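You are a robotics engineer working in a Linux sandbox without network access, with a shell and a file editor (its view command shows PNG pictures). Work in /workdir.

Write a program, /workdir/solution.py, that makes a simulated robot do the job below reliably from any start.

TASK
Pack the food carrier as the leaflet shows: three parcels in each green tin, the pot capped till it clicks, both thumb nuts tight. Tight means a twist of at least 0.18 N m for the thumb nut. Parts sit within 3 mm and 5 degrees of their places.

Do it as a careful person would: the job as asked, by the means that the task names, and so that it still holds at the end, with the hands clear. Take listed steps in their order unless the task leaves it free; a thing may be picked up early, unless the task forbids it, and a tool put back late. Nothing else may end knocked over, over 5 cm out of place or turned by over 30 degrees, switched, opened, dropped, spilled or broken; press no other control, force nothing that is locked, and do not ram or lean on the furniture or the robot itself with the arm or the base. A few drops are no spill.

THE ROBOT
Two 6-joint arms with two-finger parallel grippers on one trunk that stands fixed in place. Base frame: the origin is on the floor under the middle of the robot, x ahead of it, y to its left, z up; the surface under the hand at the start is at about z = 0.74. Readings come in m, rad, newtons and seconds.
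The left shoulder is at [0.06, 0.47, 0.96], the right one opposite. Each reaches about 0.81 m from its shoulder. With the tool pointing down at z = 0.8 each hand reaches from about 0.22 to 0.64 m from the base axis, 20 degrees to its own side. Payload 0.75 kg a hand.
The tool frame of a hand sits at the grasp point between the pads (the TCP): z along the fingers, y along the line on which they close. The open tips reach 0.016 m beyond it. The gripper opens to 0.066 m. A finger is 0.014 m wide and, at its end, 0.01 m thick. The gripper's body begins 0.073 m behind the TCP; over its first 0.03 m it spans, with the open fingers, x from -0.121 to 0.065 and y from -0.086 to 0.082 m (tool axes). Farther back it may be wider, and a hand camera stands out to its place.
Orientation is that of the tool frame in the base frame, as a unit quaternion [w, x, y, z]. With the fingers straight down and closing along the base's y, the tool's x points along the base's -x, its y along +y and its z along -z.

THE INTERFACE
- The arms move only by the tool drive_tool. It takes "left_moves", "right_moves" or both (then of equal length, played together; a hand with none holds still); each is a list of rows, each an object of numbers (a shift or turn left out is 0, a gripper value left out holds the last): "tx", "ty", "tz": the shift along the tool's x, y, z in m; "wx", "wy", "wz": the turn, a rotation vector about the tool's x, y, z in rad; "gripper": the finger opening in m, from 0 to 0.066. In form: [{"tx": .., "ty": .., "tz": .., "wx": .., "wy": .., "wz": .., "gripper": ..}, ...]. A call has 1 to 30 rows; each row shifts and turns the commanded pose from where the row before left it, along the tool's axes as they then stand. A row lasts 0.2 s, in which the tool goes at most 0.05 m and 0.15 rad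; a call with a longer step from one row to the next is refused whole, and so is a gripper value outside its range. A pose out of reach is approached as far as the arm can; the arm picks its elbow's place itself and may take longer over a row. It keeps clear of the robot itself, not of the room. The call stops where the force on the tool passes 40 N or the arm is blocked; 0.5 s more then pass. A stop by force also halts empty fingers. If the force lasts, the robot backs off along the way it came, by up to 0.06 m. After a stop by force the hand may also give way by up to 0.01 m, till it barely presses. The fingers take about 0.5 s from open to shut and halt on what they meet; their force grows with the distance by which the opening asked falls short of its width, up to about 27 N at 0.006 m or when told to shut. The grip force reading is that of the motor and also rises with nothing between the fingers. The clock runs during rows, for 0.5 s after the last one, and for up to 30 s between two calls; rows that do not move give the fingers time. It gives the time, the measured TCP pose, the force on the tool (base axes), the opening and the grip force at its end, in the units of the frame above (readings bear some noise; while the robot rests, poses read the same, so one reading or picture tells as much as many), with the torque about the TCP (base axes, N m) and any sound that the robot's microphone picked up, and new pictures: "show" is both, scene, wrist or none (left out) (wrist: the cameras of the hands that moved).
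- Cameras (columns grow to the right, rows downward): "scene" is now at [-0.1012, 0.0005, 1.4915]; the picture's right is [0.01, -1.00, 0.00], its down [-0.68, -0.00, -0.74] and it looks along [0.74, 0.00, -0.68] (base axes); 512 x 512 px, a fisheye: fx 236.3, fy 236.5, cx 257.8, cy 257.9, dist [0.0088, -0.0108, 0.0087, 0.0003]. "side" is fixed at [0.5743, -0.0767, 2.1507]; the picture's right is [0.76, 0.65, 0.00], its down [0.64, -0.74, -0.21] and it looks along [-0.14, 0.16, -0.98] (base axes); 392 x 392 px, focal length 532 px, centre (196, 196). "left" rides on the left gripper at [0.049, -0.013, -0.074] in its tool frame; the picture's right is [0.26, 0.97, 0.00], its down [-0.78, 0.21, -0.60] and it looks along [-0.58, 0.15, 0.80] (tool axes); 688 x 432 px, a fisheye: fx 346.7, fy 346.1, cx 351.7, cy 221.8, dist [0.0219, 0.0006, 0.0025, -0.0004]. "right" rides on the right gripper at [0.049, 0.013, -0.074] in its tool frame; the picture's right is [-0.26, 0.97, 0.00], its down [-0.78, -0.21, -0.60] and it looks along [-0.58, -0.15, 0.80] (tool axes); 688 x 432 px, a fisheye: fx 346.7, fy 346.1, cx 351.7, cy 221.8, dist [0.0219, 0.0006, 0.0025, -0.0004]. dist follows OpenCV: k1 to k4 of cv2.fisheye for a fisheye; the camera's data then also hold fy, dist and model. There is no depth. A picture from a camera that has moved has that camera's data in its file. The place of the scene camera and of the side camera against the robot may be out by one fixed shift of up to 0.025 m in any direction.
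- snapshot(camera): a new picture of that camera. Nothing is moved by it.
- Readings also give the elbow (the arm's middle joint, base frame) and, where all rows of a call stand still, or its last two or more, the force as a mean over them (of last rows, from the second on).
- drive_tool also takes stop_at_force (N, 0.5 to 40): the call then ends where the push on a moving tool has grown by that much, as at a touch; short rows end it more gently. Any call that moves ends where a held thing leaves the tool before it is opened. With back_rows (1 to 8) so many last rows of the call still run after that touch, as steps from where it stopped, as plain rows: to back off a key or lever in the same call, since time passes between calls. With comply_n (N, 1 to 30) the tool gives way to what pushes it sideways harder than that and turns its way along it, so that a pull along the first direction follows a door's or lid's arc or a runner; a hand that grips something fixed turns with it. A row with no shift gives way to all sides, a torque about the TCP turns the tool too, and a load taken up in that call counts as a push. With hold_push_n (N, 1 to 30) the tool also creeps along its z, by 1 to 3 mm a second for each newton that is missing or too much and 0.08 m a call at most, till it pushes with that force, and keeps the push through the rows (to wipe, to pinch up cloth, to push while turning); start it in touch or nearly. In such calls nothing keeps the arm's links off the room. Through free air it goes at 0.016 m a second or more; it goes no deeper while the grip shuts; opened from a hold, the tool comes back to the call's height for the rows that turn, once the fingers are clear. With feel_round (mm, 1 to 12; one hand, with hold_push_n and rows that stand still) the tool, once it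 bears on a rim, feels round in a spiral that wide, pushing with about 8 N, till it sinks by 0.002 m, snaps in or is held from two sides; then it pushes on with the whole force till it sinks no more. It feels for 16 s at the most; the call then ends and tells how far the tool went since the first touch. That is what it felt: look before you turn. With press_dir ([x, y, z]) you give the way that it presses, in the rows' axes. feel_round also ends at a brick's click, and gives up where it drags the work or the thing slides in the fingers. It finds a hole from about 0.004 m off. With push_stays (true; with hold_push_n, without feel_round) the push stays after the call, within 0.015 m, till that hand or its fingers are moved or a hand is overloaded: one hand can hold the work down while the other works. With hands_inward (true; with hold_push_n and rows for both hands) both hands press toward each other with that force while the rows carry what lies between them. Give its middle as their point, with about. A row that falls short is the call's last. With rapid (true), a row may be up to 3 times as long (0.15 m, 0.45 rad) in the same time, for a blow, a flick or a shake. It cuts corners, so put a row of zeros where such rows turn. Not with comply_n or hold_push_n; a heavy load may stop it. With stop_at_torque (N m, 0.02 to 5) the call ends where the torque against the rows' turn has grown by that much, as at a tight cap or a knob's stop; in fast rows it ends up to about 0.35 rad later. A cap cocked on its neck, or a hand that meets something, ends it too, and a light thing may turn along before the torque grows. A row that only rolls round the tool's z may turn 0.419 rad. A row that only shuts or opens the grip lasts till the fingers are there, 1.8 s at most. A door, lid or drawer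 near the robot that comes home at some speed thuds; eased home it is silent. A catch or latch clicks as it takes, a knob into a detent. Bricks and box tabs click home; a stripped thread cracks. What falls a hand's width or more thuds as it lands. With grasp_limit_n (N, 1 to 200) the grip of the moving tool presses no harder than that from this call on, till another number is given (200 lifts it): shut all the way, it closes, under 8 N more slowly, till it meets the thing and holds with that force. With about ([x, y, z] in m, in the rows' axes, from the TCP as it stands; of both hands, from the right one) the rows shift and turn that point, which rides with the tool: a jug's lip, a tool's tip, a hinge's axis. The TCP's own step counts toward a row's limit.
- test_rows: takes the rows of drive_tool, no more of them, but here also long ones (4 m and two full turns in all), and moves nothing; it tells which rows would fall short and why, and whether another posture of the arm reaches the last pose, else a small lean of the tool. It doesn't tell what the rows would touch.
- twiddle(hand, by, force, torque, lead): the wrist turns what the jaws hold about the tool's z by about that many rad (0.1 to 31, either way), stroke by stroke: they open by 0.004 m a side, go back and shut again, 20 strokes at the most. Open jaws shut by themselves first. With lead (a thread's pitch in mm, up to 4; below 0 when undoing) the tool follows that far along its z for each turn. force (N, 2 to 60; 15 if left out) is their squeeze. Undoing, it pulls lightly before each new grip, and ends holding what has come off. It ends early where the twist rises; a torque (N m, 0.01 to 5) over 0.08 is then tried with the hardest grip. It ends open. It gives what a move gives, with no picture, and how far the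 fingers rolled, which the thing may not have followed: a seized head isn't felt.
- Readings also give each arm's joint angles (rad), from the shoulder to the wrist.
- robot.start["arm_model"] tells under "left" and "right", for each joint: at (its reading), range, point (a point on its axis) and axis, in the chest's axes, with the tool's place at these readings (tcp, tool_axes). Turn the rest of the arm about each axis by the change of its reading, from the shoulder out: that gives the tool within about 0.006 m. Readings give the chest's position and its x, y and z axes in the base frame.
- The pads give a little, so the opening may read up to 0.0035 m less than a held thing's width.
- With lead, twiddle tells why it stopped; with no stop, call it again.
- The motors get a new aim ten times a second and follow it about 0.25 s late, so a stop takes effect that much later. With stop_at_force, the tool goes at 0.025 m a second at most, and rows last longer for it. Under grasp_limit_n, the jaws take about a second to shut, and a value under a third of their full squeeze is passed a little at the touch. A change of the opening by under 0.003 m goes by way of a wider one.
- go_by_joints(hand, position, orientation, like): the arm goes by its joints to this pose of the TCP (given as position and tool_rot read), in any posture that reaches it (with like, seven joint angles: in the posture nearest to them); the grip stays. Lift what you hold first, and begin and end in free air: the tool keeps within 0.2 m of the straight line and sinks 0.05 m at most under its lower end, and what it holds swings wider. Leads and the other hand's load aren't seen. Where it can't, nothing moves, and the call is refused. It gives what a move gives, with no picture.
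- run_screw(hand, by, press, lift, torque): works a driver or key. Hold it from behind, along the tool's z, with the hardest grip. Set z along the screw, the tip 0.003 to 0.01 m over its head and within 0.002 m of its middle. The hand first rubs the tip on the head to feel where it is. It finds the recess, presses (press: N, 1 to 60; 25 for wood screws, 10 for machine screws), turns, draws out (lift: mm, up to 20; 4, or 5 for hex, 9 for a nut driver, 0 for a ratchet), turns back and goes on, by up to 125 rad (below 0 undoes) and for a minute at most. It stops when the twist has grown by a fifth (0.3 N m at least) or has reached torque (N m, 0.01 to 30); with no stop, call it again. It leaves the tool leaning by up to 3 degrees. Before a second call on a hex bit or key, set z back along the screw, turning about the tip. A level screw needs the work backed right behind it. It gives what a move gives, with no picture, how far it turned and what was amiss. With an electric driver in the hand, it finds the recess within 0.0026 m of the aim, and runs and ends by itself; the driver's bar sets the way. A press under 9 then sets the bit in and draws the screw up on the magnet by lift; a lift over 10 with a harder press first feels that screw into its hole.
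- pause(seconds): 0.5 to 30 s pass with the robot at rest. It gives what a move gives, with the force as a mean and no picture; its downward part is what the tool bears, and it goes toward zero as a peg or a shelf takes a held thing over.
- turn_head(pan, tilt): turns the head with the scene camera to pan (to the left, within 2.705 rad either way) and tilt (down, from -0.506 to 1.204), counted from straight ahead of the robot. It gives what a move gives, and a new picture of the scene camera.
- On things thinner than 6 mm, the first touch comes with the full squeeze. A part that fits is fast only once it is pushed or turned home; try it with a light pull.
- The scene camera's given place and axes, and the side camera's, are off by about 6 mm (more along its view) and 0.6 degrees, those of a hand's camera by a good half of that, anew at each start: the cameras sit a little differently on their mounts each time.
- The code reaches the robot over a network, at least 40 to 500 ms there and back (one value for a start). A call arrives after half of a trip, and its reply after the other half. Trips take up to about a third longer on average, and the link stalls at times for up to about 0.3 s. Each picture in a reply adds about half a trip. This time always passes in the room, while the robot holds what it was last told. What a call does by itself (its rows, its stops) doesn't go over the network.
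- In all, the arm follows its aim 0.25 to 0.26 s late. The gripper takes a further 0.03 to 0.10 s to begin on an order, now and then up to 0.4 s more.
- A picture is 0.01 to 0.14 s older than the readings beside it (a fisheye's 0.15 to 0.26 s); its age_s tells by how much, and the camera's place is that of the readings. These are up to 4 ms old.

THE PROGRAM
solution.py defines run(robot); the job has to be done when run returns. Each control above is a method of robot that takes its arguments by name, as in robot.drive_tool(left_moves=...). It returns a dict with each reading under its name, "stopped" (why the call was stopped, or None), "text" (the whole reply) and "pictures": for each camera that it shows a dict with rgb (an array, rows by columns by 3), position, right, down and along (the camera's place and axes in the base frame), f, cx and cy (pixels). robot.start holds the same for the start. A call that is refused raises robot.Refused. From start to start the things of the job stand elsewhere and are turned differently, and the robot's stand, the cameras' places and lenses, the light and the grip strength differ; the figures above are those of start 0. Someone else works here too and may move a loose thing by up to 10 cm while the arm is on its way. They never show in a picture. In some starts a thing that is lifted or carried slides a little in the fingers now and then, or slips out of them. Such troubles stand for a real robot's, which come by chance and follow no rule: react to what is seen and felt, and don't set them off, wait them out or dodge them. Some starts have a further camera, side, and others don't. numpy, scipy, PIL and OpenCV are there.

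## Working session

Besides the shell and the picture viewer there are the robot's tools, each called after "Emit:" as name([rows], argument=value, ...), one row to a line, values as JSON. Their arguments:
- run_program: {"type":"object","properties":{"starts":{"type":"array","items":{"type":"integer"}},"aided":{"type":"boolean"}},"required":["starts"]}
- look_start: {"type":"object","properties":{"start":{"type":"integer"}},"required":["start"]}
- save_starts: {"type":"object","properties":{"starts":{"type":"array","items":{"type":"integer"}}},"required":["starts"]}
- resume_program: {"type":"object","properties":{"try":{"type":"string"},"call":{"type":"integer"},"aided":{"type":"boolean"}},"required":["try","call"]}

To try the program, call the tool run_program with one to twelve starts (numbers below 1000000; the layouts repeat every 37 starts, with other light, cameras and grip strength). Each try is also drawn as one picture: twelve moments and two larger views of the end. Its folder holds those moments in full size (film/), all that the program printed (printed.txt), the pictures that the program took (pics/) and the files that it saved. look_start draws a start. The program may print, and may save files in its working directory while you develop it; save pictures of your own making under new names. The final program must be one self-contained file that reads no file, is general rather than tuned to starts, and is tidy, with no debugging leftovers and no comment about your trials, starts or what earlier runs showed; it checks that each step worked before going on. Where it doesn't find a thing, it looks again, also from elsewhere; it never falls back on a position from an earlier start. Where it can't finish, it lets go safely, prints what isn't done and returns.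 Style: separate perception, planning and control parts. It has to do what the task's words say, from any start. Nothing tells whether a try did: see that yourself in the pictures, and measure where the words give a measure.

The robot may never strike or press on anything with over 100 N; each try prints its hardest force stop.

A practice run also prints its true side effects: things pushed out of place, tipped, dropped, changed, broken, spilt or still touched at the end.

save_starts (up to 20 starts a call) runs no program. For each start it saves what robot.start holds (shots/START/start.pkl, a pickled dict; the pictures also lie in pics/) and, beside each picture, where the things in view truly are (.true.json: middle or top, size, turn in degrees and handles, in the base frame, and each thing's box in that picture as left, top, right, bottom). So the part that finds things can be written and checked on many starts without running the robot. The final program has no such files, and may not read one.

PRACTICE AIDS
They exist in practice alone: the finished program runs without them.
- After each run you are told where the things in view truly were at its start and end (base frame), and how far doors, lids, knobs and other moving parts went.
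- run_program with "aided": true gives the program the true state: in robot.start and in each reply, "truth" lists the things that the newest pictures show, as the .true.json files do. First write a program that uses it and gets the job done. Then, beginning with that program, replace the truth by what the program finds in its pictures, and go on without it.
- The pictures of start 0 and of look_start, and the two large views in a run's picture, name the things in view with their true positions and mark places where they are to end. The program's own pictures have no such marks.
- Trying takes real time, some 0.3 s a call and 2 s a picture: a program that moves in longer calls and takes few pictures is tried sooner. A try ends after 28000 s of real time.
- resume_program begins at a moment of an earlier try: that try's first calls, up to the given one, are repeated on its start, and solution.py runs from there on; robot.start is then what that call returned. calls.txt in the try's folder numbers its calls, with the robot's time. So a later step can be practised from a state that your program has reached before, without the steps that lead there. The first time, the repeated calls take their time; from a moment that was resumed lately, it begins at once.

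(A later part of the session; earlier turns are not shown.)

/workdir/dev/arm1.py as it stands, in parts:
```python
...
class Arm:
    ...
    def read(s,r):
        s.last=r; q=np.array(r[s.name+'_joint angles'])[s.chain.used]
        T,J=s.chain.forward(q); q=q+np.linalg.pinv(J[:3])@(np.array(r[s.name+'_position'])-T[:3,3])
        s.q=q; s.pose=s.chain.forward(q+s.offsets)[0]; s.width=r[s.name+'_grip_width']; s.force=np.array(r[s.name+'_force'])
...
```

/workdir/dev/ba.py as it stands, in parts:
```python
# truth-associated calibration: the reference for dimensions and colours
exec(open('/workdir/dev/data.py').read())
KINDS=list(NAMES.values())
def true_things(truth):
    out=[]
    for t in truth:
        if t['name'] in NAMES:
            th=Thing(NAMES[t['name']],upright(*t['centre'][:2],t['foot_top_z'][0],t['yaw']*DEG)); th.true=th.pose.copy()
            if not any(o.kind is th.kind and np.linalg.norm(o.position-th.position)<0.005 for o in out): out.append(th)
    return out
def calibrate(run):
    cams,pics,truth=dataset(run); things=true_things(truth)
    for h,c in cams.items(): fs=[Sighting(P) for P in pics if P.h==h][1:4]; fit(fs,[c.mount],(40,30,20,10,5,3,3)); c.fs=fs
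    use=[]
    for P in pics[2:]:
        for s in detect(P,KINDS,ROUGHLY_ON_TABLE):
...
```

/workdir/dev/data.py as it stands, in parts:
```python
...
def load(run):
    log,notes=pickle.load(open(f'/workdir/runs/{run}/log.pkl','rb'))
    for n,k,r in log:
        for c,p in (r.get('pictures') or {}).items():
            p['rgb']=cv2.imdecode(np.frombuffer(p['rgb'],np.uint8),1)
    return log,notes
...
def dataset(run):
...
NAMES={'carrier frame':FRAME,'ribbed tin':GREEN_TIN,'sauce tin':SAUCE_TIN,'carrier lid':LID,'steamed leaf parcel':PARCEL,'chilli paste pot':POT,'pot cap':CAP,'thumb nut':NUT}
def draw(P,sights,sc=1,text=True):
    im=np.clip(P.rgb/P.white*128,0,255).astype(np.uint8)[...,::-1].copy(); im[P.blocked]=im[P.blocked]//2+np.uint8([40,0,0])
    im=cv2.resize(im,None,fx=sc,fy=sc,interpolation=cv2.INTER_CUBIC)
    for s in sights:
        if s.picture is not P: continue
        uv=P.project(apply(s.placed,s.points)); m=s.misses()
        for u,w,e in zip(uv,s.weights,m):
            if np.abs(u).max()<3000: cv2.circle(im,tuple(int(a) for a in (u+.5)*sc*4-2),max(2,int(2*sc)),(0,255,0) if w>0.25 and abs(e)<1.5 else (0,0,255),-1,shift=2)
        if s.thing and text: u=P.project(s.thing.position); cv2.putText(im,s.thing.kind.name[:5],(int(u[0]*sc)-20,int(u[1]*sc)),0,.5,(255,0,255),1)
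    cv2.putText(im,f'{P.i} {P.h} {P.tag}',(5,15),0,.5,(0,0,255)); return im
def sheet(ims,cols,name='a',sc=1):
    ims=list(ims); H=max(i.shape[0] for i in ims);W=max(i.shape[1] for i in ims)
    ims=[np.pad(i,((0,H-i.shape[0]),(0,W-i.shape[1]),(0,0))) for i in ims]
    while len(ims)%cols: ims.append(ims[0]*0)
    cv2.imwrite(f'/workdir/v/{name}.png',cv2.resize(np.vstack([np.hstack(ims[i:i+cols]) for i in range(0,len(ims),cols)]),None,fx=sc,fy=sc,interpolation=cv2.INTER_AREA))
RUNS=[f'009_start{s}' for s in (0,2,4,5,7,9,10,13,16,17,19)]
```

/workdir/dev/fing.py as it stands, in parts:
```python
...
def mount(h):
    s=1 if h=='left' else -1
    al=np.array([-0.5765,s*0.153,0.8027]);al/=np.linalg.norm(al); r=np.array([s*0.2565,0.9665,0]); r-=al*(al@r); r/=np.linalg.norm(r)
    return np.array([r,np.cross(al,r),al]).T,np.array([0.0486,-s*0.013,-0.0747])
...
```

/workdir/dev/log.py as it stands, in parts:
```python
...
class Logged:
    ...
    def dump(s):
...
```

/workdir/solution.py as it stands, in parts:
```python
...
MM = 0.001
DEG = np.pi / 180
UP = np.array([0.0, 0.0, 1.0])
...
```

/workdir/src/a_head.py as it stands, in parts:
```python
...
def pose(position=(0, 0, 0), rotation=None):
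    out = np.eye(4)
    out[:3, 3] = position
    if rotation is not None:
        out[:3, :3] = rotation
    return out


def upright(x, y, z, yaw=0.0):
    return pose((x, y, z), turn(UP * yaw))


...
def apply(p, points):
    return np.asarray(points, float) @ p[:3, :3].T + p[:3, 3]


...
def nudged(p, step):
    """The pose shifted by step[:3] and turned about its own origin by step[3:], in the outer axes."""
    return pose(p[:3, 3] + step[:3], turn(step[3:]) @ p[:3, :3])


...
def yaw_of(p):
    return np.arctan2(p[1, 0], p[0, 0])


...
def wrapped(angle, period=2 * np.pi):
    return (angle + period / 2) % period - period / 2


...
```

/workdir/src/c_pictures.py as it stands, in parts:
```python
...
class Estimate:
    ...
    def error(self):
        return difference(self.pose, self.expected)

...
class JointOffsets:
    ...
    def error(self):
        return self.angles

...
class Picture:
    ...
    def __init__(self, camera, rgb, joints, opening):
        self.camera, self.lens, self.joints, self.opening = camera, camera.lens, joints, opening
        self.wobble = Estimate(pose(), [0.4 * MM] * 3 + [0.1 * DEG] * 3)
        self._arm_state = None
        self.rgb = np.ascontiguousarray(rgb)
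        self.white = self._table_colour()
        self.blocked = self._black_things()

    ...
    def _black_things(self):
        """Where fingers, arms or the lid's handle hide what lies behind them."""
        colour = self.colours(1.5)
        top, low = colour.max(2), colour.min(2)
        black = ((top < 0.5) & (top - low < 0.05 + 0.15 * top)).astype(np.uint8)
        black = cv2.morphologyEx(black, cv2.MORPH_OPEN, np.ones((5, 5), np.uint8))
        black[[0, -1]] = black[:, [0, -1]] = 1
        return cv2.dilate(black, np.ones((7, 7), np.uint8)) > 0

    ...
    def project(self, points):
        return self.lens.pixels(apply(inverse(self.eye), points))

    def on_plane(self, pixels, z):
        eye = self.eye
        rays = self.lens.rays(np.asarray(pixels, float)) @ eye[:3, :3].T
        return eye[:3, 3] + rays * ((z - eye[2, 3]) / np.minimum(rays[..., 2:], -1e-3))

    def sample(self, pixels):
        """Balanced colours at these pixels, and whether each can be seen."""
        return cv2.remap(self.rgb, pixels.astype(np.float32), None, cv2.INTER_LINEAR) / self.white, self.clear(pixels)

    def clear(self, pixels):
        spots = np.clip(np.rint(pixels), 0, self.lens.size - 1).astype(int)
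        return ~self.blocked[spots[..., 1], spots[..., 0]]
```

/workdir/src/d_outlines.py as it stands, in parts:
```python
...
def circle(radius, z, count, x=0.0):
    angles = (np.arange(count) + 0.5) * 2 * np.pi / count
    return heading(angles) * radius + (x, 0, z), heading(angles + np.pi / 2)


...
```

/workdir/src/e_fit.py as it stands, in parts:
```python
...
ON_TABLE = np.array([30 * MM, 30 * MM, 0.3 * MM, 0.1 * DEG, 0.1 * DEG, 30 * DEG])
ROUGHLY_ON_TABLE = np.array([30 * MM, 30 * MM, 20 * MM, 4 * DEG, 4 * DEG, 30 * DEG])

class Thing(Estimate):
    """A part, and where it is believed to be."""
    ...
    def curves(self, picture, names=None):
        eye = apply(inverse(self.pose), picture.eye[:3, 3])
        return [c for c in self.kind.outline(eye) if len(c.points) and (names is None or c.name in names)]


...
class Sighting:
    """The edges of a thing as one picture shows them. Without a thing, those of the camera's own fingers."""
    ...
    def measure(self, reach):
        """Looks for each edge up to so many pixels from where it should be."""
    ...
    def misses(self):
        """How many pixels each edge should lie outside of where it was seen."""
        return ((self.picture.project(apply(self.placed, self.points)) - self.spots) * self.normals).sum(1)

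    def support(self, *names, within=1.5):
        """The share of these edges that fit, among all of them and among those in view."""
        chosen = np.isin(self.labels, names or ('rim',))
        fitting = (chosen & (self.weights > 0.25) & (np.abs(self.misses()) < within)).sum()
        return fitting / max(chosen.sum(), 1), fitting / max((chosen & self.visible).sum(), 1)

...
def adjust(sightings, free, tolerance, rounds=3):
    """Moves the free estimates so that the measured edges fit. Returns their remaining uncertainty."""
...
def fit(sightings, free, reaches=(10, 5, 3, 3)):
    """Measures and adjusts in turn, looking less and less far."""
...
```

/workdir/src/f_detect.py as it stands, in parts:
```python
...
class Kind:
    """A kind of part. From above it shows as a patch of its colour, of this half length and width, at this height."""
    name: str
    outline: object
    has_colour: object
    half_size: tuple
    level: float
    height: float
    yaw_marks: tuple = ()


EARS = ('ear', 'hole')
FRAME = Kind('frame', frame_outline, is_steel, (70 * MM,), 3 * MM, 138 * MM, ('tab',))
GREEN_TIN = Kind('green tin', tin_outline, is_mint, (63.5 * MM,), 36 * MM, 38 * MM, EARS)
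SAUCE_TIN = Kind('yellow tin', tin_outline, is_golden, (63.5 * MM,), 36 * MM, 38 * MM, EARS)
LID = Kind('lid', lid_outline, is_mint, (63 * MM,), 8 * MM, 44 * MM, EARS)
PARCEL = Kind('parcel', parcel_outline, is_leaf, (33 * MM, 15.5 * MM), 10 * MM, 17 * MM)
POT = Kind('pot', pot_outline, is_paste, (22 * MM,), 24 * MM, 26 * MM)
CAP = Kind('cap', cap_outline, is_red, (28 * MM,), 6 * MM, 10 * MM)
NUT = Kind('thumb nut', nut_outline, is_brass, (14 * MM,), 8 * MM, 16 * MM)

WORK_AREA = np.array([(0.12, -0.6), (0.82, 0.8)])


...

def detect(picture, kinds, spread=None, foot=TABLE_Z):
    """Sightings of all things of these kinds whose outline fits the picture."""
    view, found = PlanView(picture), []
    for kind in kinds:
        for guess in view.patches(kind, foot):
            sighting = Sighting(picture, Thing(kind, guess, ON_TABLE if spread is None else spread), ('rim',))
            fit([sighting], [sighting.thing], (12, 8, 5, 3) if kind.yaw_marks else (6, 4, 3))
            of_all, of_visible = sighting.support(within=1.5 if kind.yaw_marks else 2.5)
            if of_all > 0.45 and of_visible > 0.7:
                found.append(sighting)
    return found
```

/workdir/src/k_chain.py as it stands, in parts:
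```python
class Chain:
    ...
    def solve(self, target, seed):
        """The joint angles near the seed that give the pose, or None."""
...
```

```bash
cd /workdir; cat > src/g_chart.py <<'E'


def regroup(sightings, gate):
    """Joins the sightings that show the same thing, as the cameras are now believed to stand. Returns the groups."""
    groups = []
    for sighting in sightings:
        kind, middle = sighting.thing.kind, sighting.picture.on_plane(sighting.middle, TABLE_Z + sighting.thing.kind.level)
        near = [(np.linalg.norm(np.mean(spots, 0) - middle), k) for k, (members, spots) in enumerate(groups)
                if members[0].thing.kind is kind and all(member.picture is not sighting.picture for member in members)]
        if not near or min(near)[0] > gate:
            near = [(0, len(groups))]
            groups.append(([], []))
        members, spots = groups[min(near)[1]]
        members.append(sighting)
        spots.append(middle)
    for members, spots in groups:
        first = members[0].thing
        thing = Thing(first.kind, upright(*np.mean(spots, 0)[:2], TABLE_Z, yaw_of(first.pose)), first.kind.spread)
        for member in members:
            if abs(wrapped(yaw_of(member.thing.pose) - yaw_of(thing.pose))) > np.pi / 2:
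                member.points = member.points * (-1, -1, 1)
            member.thing = thing
    return [members for members, _ in groups]


def calibrate(pictures):
    """Learns where the cameras truly are from the things that show in several pictures. Returns the things seen."""
    cameras = list(dict.fromkeys(picture.camera for picture in pictures))
    fingers = [Sighting(picture) for picture in pictures]
    fit(fingers, [camera.mount for camera in cameras], (40, 30, 20, 10, 5, 3))
    sightings = [sighting for picture in pictures for sighting in detect(picture, KINDS, ROUGHLY_ON_TABLE)]
    for kinds, gate, tolerances in ((ROUND_PARTS, 70 * MM, (60, 20, 6, 2)), (KINDS, 15 * MM, (10, 4, 2)), (KINDS, 6 * MM, (3, 1.2))):
        groups = regroup([sighting for sighting in sightings if sighting.thing.kind in kinds], gate)
        shared = [members for members in groups if len(members) > 1]
        used = [member for members in shared for member in members] + fingers
        free = [members[0].thing for members in shared] + [camera.offsets for camera in cameras]
        for tolerance in tolerances:
            adjust(used, free, tolerance)
    fit(used, free + [camera.mount for camera in cameras] + [picture.wobble for picture in pictures], (4, 3))
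    return groups, used
E
python3 - <<'E'
p='/workdir/src/f_detect.py'; s=open(p).read()
s=s.replace("""    yaw_marks: tuple = ()
""","""    yaw_marks: tuple = ()

    @property
    def spread(self):
        return ON_TABLE if self.yaw_marks else ON_TABLE_OR_TRAY
""")
s=s.replace("""
WORK_AREA =""","""ROUND_PARTS = (FRAME, GREEN_TIN, SAUCE_TIN, LID)
KINDS = ROUND_PARTS + (PARCEL, POT, CAP, NUT)

WORK_AREA =""")
s=s.replace("""            if of_all > 0.45 and of_visible > 0.7:
                found.append(sighting)
""","""            if of_all > 0.45 and of_visible > 0.7 and (kind not in ROUND_PARTS or shows_handle(sighting) == (kind is LID)):
                sighting.middle = picture.project(sighting.thing.position + UP * kind.level)
                found.append(sighting)
""")
s=s.replace('''def detect(''','''def shows_handle(sighting):
    """Whether a black handle stands on a round thing; None where a finger hides its middle."""
    picture, thing = sighting.picture, sighting.thing
    spots = np.vstack([circle(radius * MM, max(thing.kind.level, 25 * MM), 24)[0] for radius in (5, 15, 25)])
    blobs = picture.blobs_at(picture.project(apply(thing.pose, spots)))
    if np.mean(blobs > 1) > 0.1:
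        return True
    return False if np.mean(blobs > 0) < 0.15 else None


def detect(''')
open(p,'w').write(s)
p='/workdir/src/e_fit.py'; s=open(p).read()
s=s.replace("ROUGHLY_ON_TABLE = np","ON_TABLE_OR_TRAY = np.array([30 * MM, 30 * MM, 3 * MM, 0.1 * DEG, 0.1 * DEG, 30 * DEG])\nROUGHLY_ON_TABLE = np")
open(p,'w').write(s)
p='/workdir/src/c_pictures.py'; s=open(p).read()
s=s.replace("self.blocked = self._black_things()","self.blobs = self._black_things()")
s=s.replace('''"""Where fingers, arms or the lid's handle hide what lies behind them."""''','''"""Numbers what is black: 1 for fingers and arms, which reach in from the border, and more for lone things."""''')
s=s.replace("return cv2.dilate(black, np.ones((7, 7), np.uint8)) > 0","return np.minimum(cv2.connectedComponents(cv2.dilate(black, np.ones((7, 7), np.uint8)))[1], 2).astype(np.uint8)")
s=s.replace("""/ self.white, self.clear(pixels)""","""/ self.white, self.blobs_at(pixels) == 0""")
s=s.replace("def clear(self, pixels):","def blobs_at(self, pixels):").replace("return ~self.blocked[spots","return self.blobs[spots")
open(p,'w').write(s)
p='/workdir/dev/data.py'; s=open(p).read()
s=s.replace("P.blocked","P.blobs>0")
s+='''
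def true_things(truth):
    out=[]
    for t in truth:
        if t['name'] in NAMES:
            th=Thing(NAMES[t['name']],upright(*t['centre'][:2],t['foot_top_z'][0],t['yaw']*DEG)); th.true=th.pose.copy()
            if not any(o.kind is th.kind and np.linalg.norm(o.position-th.position)<0.005 for o in out): out.append(th)
    return out
def nearest(things,thing):
    c=[t for t in things if t.kind is thing.kind]
    return min(c,key=lambda t:np.linalg.norm((t.position-thing.position)[:2])) if c else None
'''
open(p,'w').write(s)
E
cat > dev/t3.py <<'E'
exec(open('/workdir/dev/data.py').read())
for run in RUNS:
    t=time.time(); cams,pics,truth=dataset(run); T=true_things(truth)
    sv=[P for P in pics if P.tag=='survey']
    groups,used=calibrate(sv)
    print(run,len(sv),'offs',*[c.offsets.angles/DEG for c in cams.values()],'wob',np.std([P.wobble.error()[:3] for P in sv]).round(5)*1e3,(np.std([P.wobble.error()[3:] for P in sv])/DEG).round(3),'res',np.median(np.concatenate([np.abs(s.misses())[s.weights>0.5] for s in used if s.thing])).round(2),round(time.time()-t))
    o=[];hit=set()
    for g in groups:
        th=g[0].thing; n=nearest(T,th); d=(th.position-n.position)*1e3 if n else np.ones(3)*999
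        if np.hypot(*d[:2])<15: hit.add(id(n))
        o.append(f"{th.kind.name[:3]}{len(g)}"+(f"({d[0]:.0f},{d[1]:.0f})" if np.hypot(*d[:2])<15 else '[FALSE]'))
    print('   ',' '.join(sorted(o)),'| missed',[t.kind.name for t in T if id(t) not in hit])
E
python3 dev/t3.py
```

```text
009_start0 11 offs [ 1.29 -0.01  0.21 -4.62 -0.3  -0.65] [-0.34  0.08 -0.76  0.5   0.94  0.74] wob 0.29 0.104 res 0.32 9
    cap1[FALSE] cap1[FALSE] cap3(2,2) fra3(1,6) gre3(-0,5) gre3(0,5) lid1(2,1) par1(5,9) par2(1,1) par3(0,3) par3(3,-0) par3(7,3) par4(4,-1) par5(2,4) pot1(8,-1) pot1[FALSE] thu1(9,-0) thu1[FALSE] thu2(3,2) thu2(4,4) yel3(1,4) | missed []
009_start2 11 offs [-0.35 -0.23  0.25 -0.02 -0.78 -2.45] [ 1.69  0.5  -0.39 -4.78 -0.88  2.52] wob 0.27999999999999997 0.068 res 0.34 8
    cap3(6,-2) fra6(5,1) gre3(3,4) gre5(3,3) lid2(6,1) par1(9,4) par1[FALSE] par2(6,-2) par2(6,1) par2(7,-2) par3(5,-1) par3(6,-3) par4(9,1) pot2(7,-4) thu1(4,-4) thu3(8,-1) yel3(5,2) | missed []
009_start4 11 offs [-0.74  0.45 -0.42 -3.69  1.07 -2.42] [-1.66 -0.64 -0.38 -1.65 -0.02 -5.86] wob 0.25999999999999995 0.058 res 0.25 7
    cap1[FALSE] cap2[FALSE] cap2[FALSE] fra1(7,9) fra3[FALSE] gre3[FALSE] gre4(-1,13) par1(10,-3) par1(7,0) par1(8,2) par1[FALSE] par1[FALSE] par1[FALSE] par1[FALSE] par1[FALSE] par1[FALSE] par1[FALSE] par2(1,0) par2[FALSE] par2[FALSE] par2[FALSE] par2[FALSE] pot1(7,-2) pot1[FALSE] thu1[FALSE] thu1[FALSE] thu1[FALSE] thu1[FALSE] thu1[FALSE] thu2[FALSE] yel1(0,-1) yel1(3,5) | missed ['green tin', 'parcel', 'parcel', 'lid', 'cap', 'thumb nut', 'thumb nut']
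009_start5 11 offs [-0.31 -0.04  0.03  0.64  2.51  1.29] [ 0.64 -0.35  0.11 -0.51  1.58  2.99] wob 0.35 0.055 res 0.29 8
    cap1[FALSE] cap2(-7,-3) fra5(-7,-0) gre2(-7,1) gre4(-8,0) lid3(-7,-1) par1(-11,-5) par1(-2,-9) par1(-6,-9) par1(1,-4) par1[FALSE] par1[FALSE] par2(-4,4) par2(-8,1) par3(-2,-1) par3(-5,-1) par4(-6,-2) pot1(-7,-7) thu1(-3,-5) thu1(11,-5) thu1[FALSE] thu5(-7,-1) yel3(-7,-0) | missed []
009_start7 11 offs [ 1.67  0.19  0.07 -2.53 -3.63 -4.59] [-0.61 -0.17 -0.06 -0.93  1.28  1.13] wob 0.32 0.073 res 0.33 8
    cap1[FALSE] cap3(1,-6) fra1[FALSE] fra4(10,-1) gre3(14,-1) gre3(14,-4) lid3(5,-5) par1(5,-14) par1(5,6) par2(3,-4) par2(4,-7) par2(5,-5) par2(6,-3) par3(5,-5) par3(7,-1) par3(7,-4) par5(7,-8) par5(8,-3) pot1(7,-9) thu1(11,-8) thu1(11,-9) thu1(4,1) thu1(8,-1) thu1[FALSE] thu1[FALSE] yel5(11,-4) | missed []
009_start9 11 offs [-0.72  0.19 -0.23  2.38 -2.33 -4.99] [-1.43 -0.29  0.44  2.08 -0.5  -1.17] wob 0.27999999999999997 0.094 res 0.34 7
    cap3(7,-6) fra1[FALSE] fra4(7,-1) gre3(8,-2) gre4(8,-2) lid2(7,-6) par2(5,-3) par2(5,-4) par2(6,-3) par3(5,-0) par3(5,-2) par3(6,-1) pot2(3,-3) thu1(3,-5) thu4(8,-3) yel1[FALSE] yel5(8,-3) | missed []
009_start10 11 offs [-0.19 -0.22  0.18 -0.29 -0.63  1.27] [-0.89  0.46 -1.44  2.24  1.26  1.25] wob 0.31 0.085 res 0.54 8
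    cap3(5,-0) fra3(4,1) gre2(3,4) gre3(1,2) lid1(5,-2) lid3(5,2) par1(3,7) par2(4,3) par3(7,-0) par3(7,2) par5(5,0) par6(5,0) par7(3,1) par7(5,1) pot2(4,-0) thu2(5,-0) thu5(7,-1) yel5(4,3) | missed []
009_start13 11 offs [-0.78  0.15 -0.35  0.94  0.24  0.89] [ 0.79  0.5  -0.91 -1.96 -0.31 -3.48] wob 0.3 0.096 res 0.38 8
    cap3(7,1) fra2(3,1) gre4(2,5) gre5(1,4) lid1(5,-0) par1(1,-8) par3(5,1) par4(4,1) par4(6,1) par4(9,0) par6(3,-1) par6(4,2) pot1(5,2) thu1(3,5) thu1(6,-2) thu1(6,4) thu1(9,-0) thu1[FALSE] yel5(3,4) | missed []
009_start16 11 offs [-0.86  0.23 -0.23  0.17  3.13 -3.07] [ 2.19 -0.38  0.39 -3.51 -1.87  5.97] wob 0.27999999999999997 0.066 res 0.26 8
    cap1[FALSE] cap1[FALSE] cap3(2,2) fra2[FALSE] fra3(-5,3) gre3(-7,4) gre4(-7,8) par1(-1,7) par1[FALSE] par2(-1,2) par3(-1,-0) par3(-2,1) par3(1,3) par3(4,4) par3(7,6) pot1[FALSE] pot2(1,1) thu1(4,1) thu1(8,2) thu1[FALSE] thu1[FALSE] thu2(5,6) yel1[FALSE] yel1[FALSE] yel5(-3,4) | missed ['lid']
009_start17 11 offs [-1.14 -0.18  0.19  2.05 -0.1  -1.09] [ 0.62  0.    0.18 -1.18 -1.95  4.17] wob 0.24000000000000002 0.056 res 0.26 8
    cap2(6,1) fra2(3,0) gre2(1,1) gre4(1,3) lid1(3,0) par1(6,-1) par1[FALSE] par1[FALSE] par2(5,3) par2(6,-1) par3(3,-1) par4(4,0) par4(5,2) par4(9,1) pot1[FALSE] thu1(12,2) thu2(7,-0) thu2(7,0) yel5(3,2) | missed ['pot']
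009_start19 11 offs [-1.12  0.01 -0.26  2.61  1.36 -3.02] [ 0.34 -0.18  0.63 -1.42 -0.52 -4.62] wob 0.27999999999999997 0.088 res 0.34 8
    cap3(-0,-2) fra1(-3,-1) gre3(-2,0) gre4(-2,-1) lid1(-4,1) par1(-3,-2) par1[FALSE] par2(-0,-2) par3(0,-2) par4(2,-1) par6(-1,-2) par7(-1,-2) pot2(0,-2) thu1[FALSE] thu2(0,-2) thu2(1,-3) yel1[FALSE] yel5(-1,-1) | missed []
```

```bash
cd /workdir; cat > dev/ba.py <<'E'
# truth-tied calibration: the reference for dimensions and colours
exec(open('/workdir/dev/data.py').read())
def reference(run):
    cams,pics,truth=dataset(run); things=true_things(truth); pics=pics[2:]
    for t in things: t.spread=np.array([.3*MM,.3*MM,.2*MM,.05*DEG,.05*DEG,.3*DEG])
    fs=[Sighting(P) for P in pics]; fit(fs,[c.mount for c in cams.values()],(40,30,20,10,5,3))
    det=[s for P in pics for s in detect(P,KINDS,ROUGHLY_ON_TABLE)]
    offs=[c.offsets for c in cams.values()]
    for s in det: s.own=s.thing; s.p0=s.points
    for kinds,gate,tols in ((ROUND_PARTS+(POT,CAP),0.05,(40,15,5,2)),(KINDS,0.012,(8,3,2))):
        use=[]
        for s in det:
            if s.own.kind not in kinds: continue
            s.own.pose[:2,3]=s.picture.on_plane(s.middle,TABLE_Z+s.own.kind.level)[:2]
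            n=nearest(things,s.own)
            if n and np.linalg.norm((n.position-s.own.position)[:2])<gate:
                a=yaw_of(s.own.pose)-yaw_of(n.pose)
                if n.kind is PARCEL: a=np.round(a/np.pi)*np.pi
                s.points=apply(upright(0,0,0,a),s.p0); s.thing=n; use.append(s)
        for t in tols: adjust(use,offs,t)
    al=[]
    for P in pics:
        for t in things:
            d=t.position-P.eye[:3,3]
            if np.hypot(*d[:2])<1.3*abs(d[2]):
                s=Sighting(P,t); s.measure(4)
                if s.support(within=3)[0]>0.35 and s.support(within=3)[1]>0.6: al.append(s)
    fit(al+fs,offs+[c.mount for c in cams.values()]+[P.wobble for P in pics]+things,(4,3,3))
    return cams,pics,things,al,fs
def save(run,cams,pics,things):
    pickle.dump(({h:(c.offsets.angles,c.mount.pose) for h,c in cams.items()},[P.wobble.pose for P in pics],[t.pose for t in things]),open(f'/workdir/dev/ref_{run}.pkl','wb'))
def restore(run):
    cams,pics,truth=dataset(run); things=true_things(truth); pics=pics[2:]
    a,b,c=pickle.load(open(f'/workdir/dev/ref_{run}.pkl','rb'))
    for h in cams: cams[h].offsets.angles,cams[h].mount.pose=a[h]
    for P,w in zip(pics,b): P.wobble.pose=w
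    for t,p in zip(things,c): t.pose=p; t.spread=np.array([.3*MM,.3*MM,.2*MM,.05*DEG,.05*DEG,.3*DEG])
    return cams,pics,things
if __name__=='__main__':
  for run in RUNS:
    cams,pics,things,al,fs=reference(run); save(run,cams,pics,things)
    print(run,len(al),*[c.offsets.angles/DEG for c in cams.values()],'wob',np.sqrt(np.mean([P.wobble.error()**2 for P in pics],0))/([MM]*3+[DEG]*3),'res',np.median(np.concatenate([np.abs(s.misses())[s.weights>0.5] for s in al])).round(2))
E
python3 dev/ba.py
```

```text
009_start0 97 [ 1.82  0.32 -0.34 -4.52  0.01 -0.51] [-0.35 -0.05 -0.25  0.7   0.83  0.62] wob [0.45 0.4  0.43 0.11 0.07 0.07] res 0.45
009_start2 87 [ 0.06 -0.38  0.53 -0.   -0.76 -2.35] [ 1.88  0.44 -0.49 -4.41 -0.26  2.56] wob [0.38 0.44 0.39 0.11 0.08 0.09] res 0.45
009_start4 83 [ 1.36  0.5  -0.88 -3.63  1.23 -2.31] [-0.09  0.7  -1.14 -0.96  2.34  0.99] wob [0.42 0.49 0.42 0.11 0.1  0.08] res 0.44
009_start5 79 [-0.78  0.83 -1.2   0.52  2.78  0.8 ] [-0.12  0.2  -0.31 -0.17  1.2   2.17] wob [0.49 0.83 0.48 0.15 0.1  0.08] res 0.49
009_start7 86 [ 1.59 -0.91  1.47 -2.26 -3.44 -3.99] [-0.09  0.52 -0.82 -0.48  1.38  0.65] wob [0.6  1.08 1.09 0.15 0.12 0.1 ] res 0.47
009_start9 81 [-0.33 -1.19  1.5   2.27 -2.76 -4.39] [-0.81 -0.31  0.23  2.22 -0.05 -1.04] wob [0.56 0.72 0.71 0.11 0.07 0.14] res 0.54
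009_start10 102 [ 0.12 -0.34  0.46 -0.21 -0.61  1.23] [-0.94 -0.28  0.11  2.71  0.4   1.04] wob [0.38 0.46 0.53 0.09 0.06 0.08] res 0.48
009_start13 97 [-0.38 -0.12  0.04  1.11  0.07  0.8 ] [ 0.91 -0.28  0.54 -1.65 -1.08 -3.55] wob [0.31 0.46 0.39 0.1  0.06 0.1 ] res 0.47
009_start16 75 [-0.65  1.05 -1.51  0.17  3.43 -3.56] [ 1.95 -0.72  0.89 -3.45 -2.    6.46] wob [0.55 0.77 0.92 0.14 0.09 0.09] res 0.45
009_start17 91 [-0.87 -0.34  0.17  2.18  0.12 -1.31] [ 0.73 -0.47  0.53 -0.93 -1.5   4.3 ] wob [0.46 0.46 0.39 0.14 0.09 0.11] res 0.46
009_start19 94 [-1.25  0.07 -0.46  2.67  1.42 -3.37] [ 0.45  0.06  0.04 -1.3  -0.16 -4.6 ] wob [0.47 0.54 0.37 0.11 0.12 0.09] res 0.44
```

```bash
cd /workdir; cat > dev/dims.py <<'E'
exec(open('/workdir/dev/ba.py').read().split("if __name__")[0])
import dataclasses
D=[]
for run in RUNS:
    cams,pics,things=restore(run); al=[]
    for P in pics:
        P.wobble.spread=np.array([2*MM]*3+[.4*DEG]*3)
        for t in things:
            d=t.position-P.eye[:3,3]
            if np.hypot(*d[:2])<1.3*abs(d[2]):
                s=Sighting(P,t); s.measure(4)
                if s.support(within=3)[0]>0.3 and s.support(within=3)[1]>0.5: al.append(s)
    fit([s for s in al if s.thing.kind in ROUND_PARTS+(CAP,NUT)],[P.wobble for P in pics]+things,(4,3))
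    D.append((run,cams,pics,things,al))
# mean outward miss in mm per curve
import collections
R=collections.defaultdict(list)
for run,cams,pics,things,al in D:
    for s in al:
        s.measure(5); m=s.misses(); dist=np.linalg.norm(apply(s.placed,s.points)-s.picture.eye[:3,3],axis=1)
        for l in set(s.labels):
            k=(s.labels==l); g=k&(s.weights>.5)
            if g.sum()>4: R[(s.thing.kind.name,l)].append((np.median((m*dist/347)[g])*1e3,np.median(np.abs(m[g]-np.median(m[g]))),g.sum()/max(1,(k&s.visible).sum())))
for k,v in sorted(R.items()): v=np.array(v); print(k,len(v),np.median(v,0),v[:,0].std().round(2))
ims=[]
run,cams,pics,things,al=D[0]
for P in pics:
    if P.tag in ('frame','ribbed tin','sauce tin','carrier lid'): ims.append(draw(P,al,2,False)[0:640,300:1060])
sheet(ims[:6],3,sc=.8)
E
python3 dev/dims.py
```

```text
('cap', np.str_('rim')) 52 [0.38 0.22 0.98] 0.28
('frame', np.str_('rim')) 131 [0.02 0.16 0.99] 0.33
('frame', np.str_('tab')) 130 [-0.45  0.22  0.93] 0.24
('frame', np.str_('tip')) 87 [0.55 0.51 0.93] 0.55
('green tin', np.str_('ear')) 155 [0.24 0.46 0.95] 0.55
('green tin', np.str_('hole')) 153 [-0.45  0.8   0.96] 0.71
('green tin', np.str_('rim')) 166 [-0.3   0.13  1.  ] 0.2
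('green tin', np.str_('rim outside')) 166 [-0.34  0.18  0.94] 0.29
('lid', np.str_('ear')) 101 [0.42 0.28 1.  ] 0.33
('lid', np.str_('hole')) 100 [-0.33  0.39  1.  ] 0.34
('lid', np.str_('rim')) 103 [0.79 0.21 0.94] 0.26
('lid', np.str_('rim outside')) 98 [-1.41  0.17  0.41] 0.52
('parcel', np.str_('rim')) 358 [0.91 0.6  0.94] 0.61
('pot', np.str_('rim')) 44 [-0.29  0.42  0.96] 0.5
('thumb nut', np.str_('rim')) 103 [0.13 0.5  0.95] 0.54
('yellow tin', np.str_('ear')) 107 [0.3  0.57 0.97] 0.4
('yellow tin', np.str_('hole')) 104 [-0.47  0.73  0.98] 0.83
('yellow tin', np.str_('rim')) 114 [-0.32  0.12  1.  ] 0.22
('yellow tin', np.str_('rim outside')) 114 [-0.53  0.23  0.94] 0.26
```

View /workdir/v/a.png

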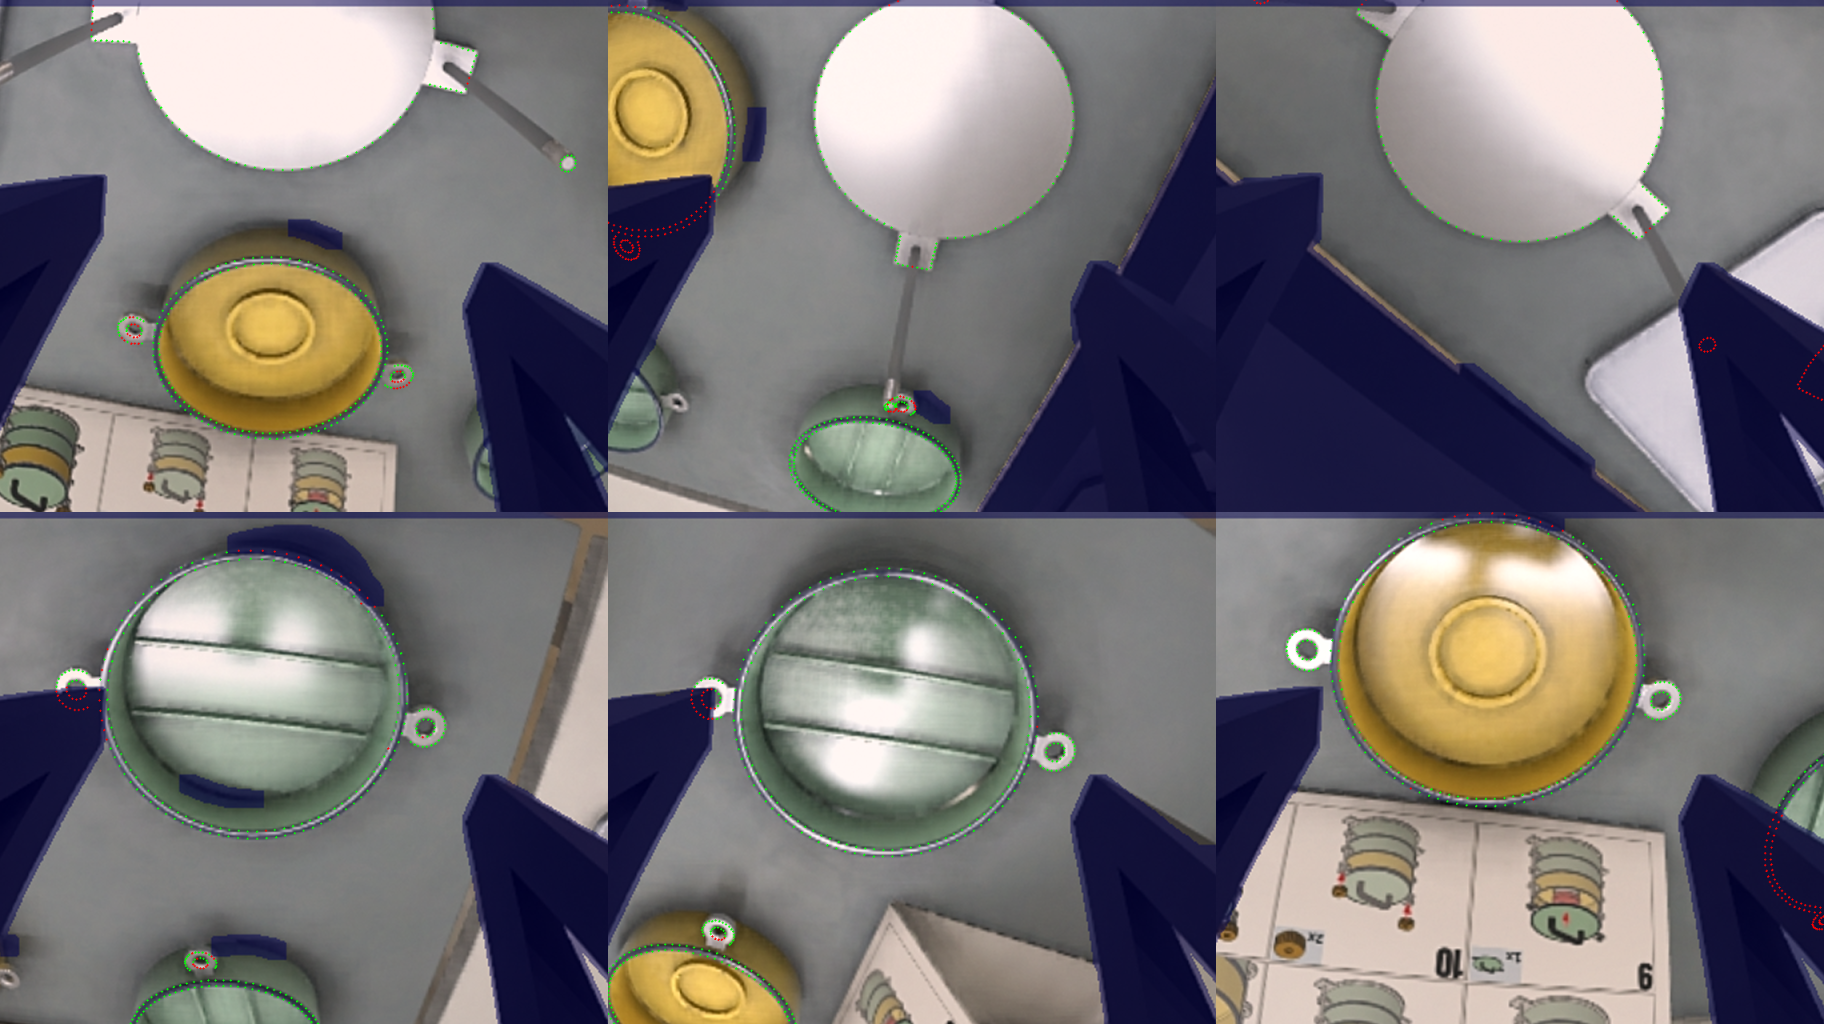

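```bash
cd /workdir; cat > dev/dims.py <<'E'
exec(open('/workdir/dev/ba.py').read().split("if __name__")[0])
import dataclasses,collections
PAR=sys.argv[1].split(',') if len(sys.argv)>1 else [f.name for f in dataclasses.fields(S)]
D=[]
for run in RUNS:
    cams,pics,things=restore(run); al=[]
    for P in pics:
        P.wobble.spread=np.array([1.5*MM]*3+[.3*DEG]*3)
        for t in things:
            d=t.position-P.eye[:3,3]
            if np.hypot(*d[:2])<1.2*abs(d[2]):
                s=Sighting(P,t); s.measure(4)
                if s.support(within=3)[0]>0.3 and s.support(within=3)[1]>0.5: al.append(s)
    D.append((run,cams,pics,things,al))
for it in range(5):
    H=np.eye(len(PAR))/(2*MM)**2; g=np.zeros(len(PAR))
    for run,cams,pics,things,al in D:
        fit(al,[P.wobble for P in pics]+things,(4,))
        for P in pics:
            rows=[];W=[]
            for s in al:
                if s.picture is not P: continue
                s.measure(4); m=s.misses(); p0=s.points; J=np.zeros((len(m),len(PAR)+7)); J[:,-1]=m
                for k,p in enumerate(PAR):
                    if not any(p.startswith(x) for x in {FRAME:('plate','tab','rod','tip'),GREEN_TIN:('bead','ear','hole','rod_x','rib'),SAUCE_TIN:('bead','ear','hole','rod_x','ring'),LID:('lid','ear_r','ear_t','hole','rod_x','handle'),PARCEL:('parcel',),POT:('pot','paste'),CAP:('cap',),NUT:('nut','bore')}[s.thing.kind]): continue
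                    setattr(S,p,getattr(S,p)+2e-6); pts=np.vstack([c.points for c in s.thing.curves(P)]); setattr(S,p,getattr(S,p)-2e-6)
                    if pts.shape==p0.shape and np.abs(pts-p0).max()<2e-5: s.points=pts; J[:,k]=(s.misses()-m)/2e-6; s.points=p0
                w0=P.wobble.pose
                for k in range(6):
                    P.wobble.pose=nudged(w0,np.eye(6)[k]*1e-5); J[:,len(PAR)+k]=(s.misses()-m)/1e-5
                P.wobble.pose=w0; rows.append(J); W.append(s.weights/(1+(m/1.5)**2)**2*(0.3 if s.thing.kind is PARCEL else 1))
            if not rows: continue
            J=np.vstack(rows);W=np.concatenate(W); A=J.T@(J*W[:,None]); n=len(PAR)
            B=A[n:-1,n:-1]+np.diag(P.wobble.spread**-2.); b=A[n:-1,-1]+P.wobble.error()*P.wobble.spread**-2.; K=A[:n,n:-1]@np.linalg.inv(B)
            H+=A[:n,:n]-K@A[n:-1,:n]; g+=A[:n,-1]-K@b
    d=-np.linalg.solve(H,g)
    for p,x in zip(PAR,d): setattr(S,p,getattr(S,p)+x)
    print(it,np.abs(d).max()*1e3)
print(' '.join(f'{p}={getattr(S,p)*1e3:.2f}' for p in PAR))
for run,cams,pics,things,al in D:
    fit(al,[P.wobble for P in pics]+things,(4,3)); save(run,cams,pics,things)
R=collections.defaultdict(list)
for run,cams,pics,things,al in D:
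    for s in al:
        m=s.misses(); dist=np.linalg.norm(apply(s.placed,s.points)-s.picture.eye[:3,3],axis=1)
        for l in set(s.labels):
            k=(s.labels==l); g=k&(s.weights>.5)
            if g.sum()>4: R[(s.thing.kind.name,str(l))].append((np.median((m*dist/347)[g])*1e3,np.median(np.abs(m[g]-np.median(m[g]))),g.sum()/max(1,(k&s.visible).sum())))
for k,v in sorted(R.items()): v=np.array(v); print(k,len(v),np.median(v,0),v[:,0].std().round(2))
import re
s=open('/workdir/src/b_dims.py').read()
for p in PAR: s=re.sub(rf'\b{p}: float = .*',f'{p}: float = {getattr(S,p)*1e3:.2f} * MM',s)
open('/workdir/src/b_dims.py','w').write(s)
E
time python3 dev/dims.py
```

```text
0 1.4014263177761461
1 0.8666339594914705
2 0.7902200657434401
3 0.684601817444158
4 0.6064764424039983
bead_r=65.20 bead_z=35.96 bead_t=1.97 lid_bead_r=65.77 lid_bead_z=4.43 lid_bead_t=1.79 rod_x=79.06 ear_r=9.35 hole_r=4.29 ear_z=29.34 lid_ear_z=3.95 plate_r=69.62 plate_z=4.86 tab_x=91.64 tab_y=11.60 rod_z=137.18 tip_r=1.95 rod_r=3.00 nut_r=12.59 nut_z=12.41 bore_r=3.20 cap_r=27.21 cap_z=6.45 pot_r=24.00 pot_z=24.05 pot_foot_r=21.00 paste_r=22.64 paste_z=20.24 parcel_x=31.93 parcel_y=13.65 parcel_z=13.93 parcel_end=1.70 parcel_round=2.56
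('cap', 'rim') 52 [0.06 0.27 0.98] 0.32
('frame', 'rim') 127 [0.01 0.12 0.99] 0.15
('frame', 'tab') 126 [0.   0.15 0.93] 0.15
('frame', 'tip') 94 [0.   0.23 0.93] 0.57
('green tin', 'ear') 143 [-0.12  0.19  0.97] 0.29
('green tin', 'hole') 141 [-0.14  0.22  1.  ] 0.33
('green tin', 'rim') 152 [-0.05  0.13  0.99] 0.14
('green tin', 'rim outside') 152 [0.03 0.15 0.94] 0.24
('lid', 'ear') 92 [0.24 0.17 1.  ] 0.16
('lid', 'hole') 91 [-0.19  0.17  1.  ] 0.26
('lid', 'rim') 93 [-0.01  0.12  0.95] 0.13
('lid', 'rim outside') 91 [-0.17  0.18  0.43] 0.46
('parcel', 'rim') 332 [-0.09  0.29  0.95] 0.37
('pot', 'rim') 43 [0.   0.16 0.97] 0.21
('thumb nut', 'rim') 96 [0.07 0.28 0.95] 0.28
('yellow tin', 'ear') 93 [0.01 0.16 1.  ] 0.14
('yellow tin', 'hole') 92 [0.06 0.2  1.  ] 0.31
('yellow tin', 'rim') 101 [-0.03  0.11  1.  ] 0.11
('yellow tin', 'rim outside') 101 [-0.24  0.17  0.94] 0.31
real	2m30.297s
user	3m20.309s
sys	0m2.417s
```

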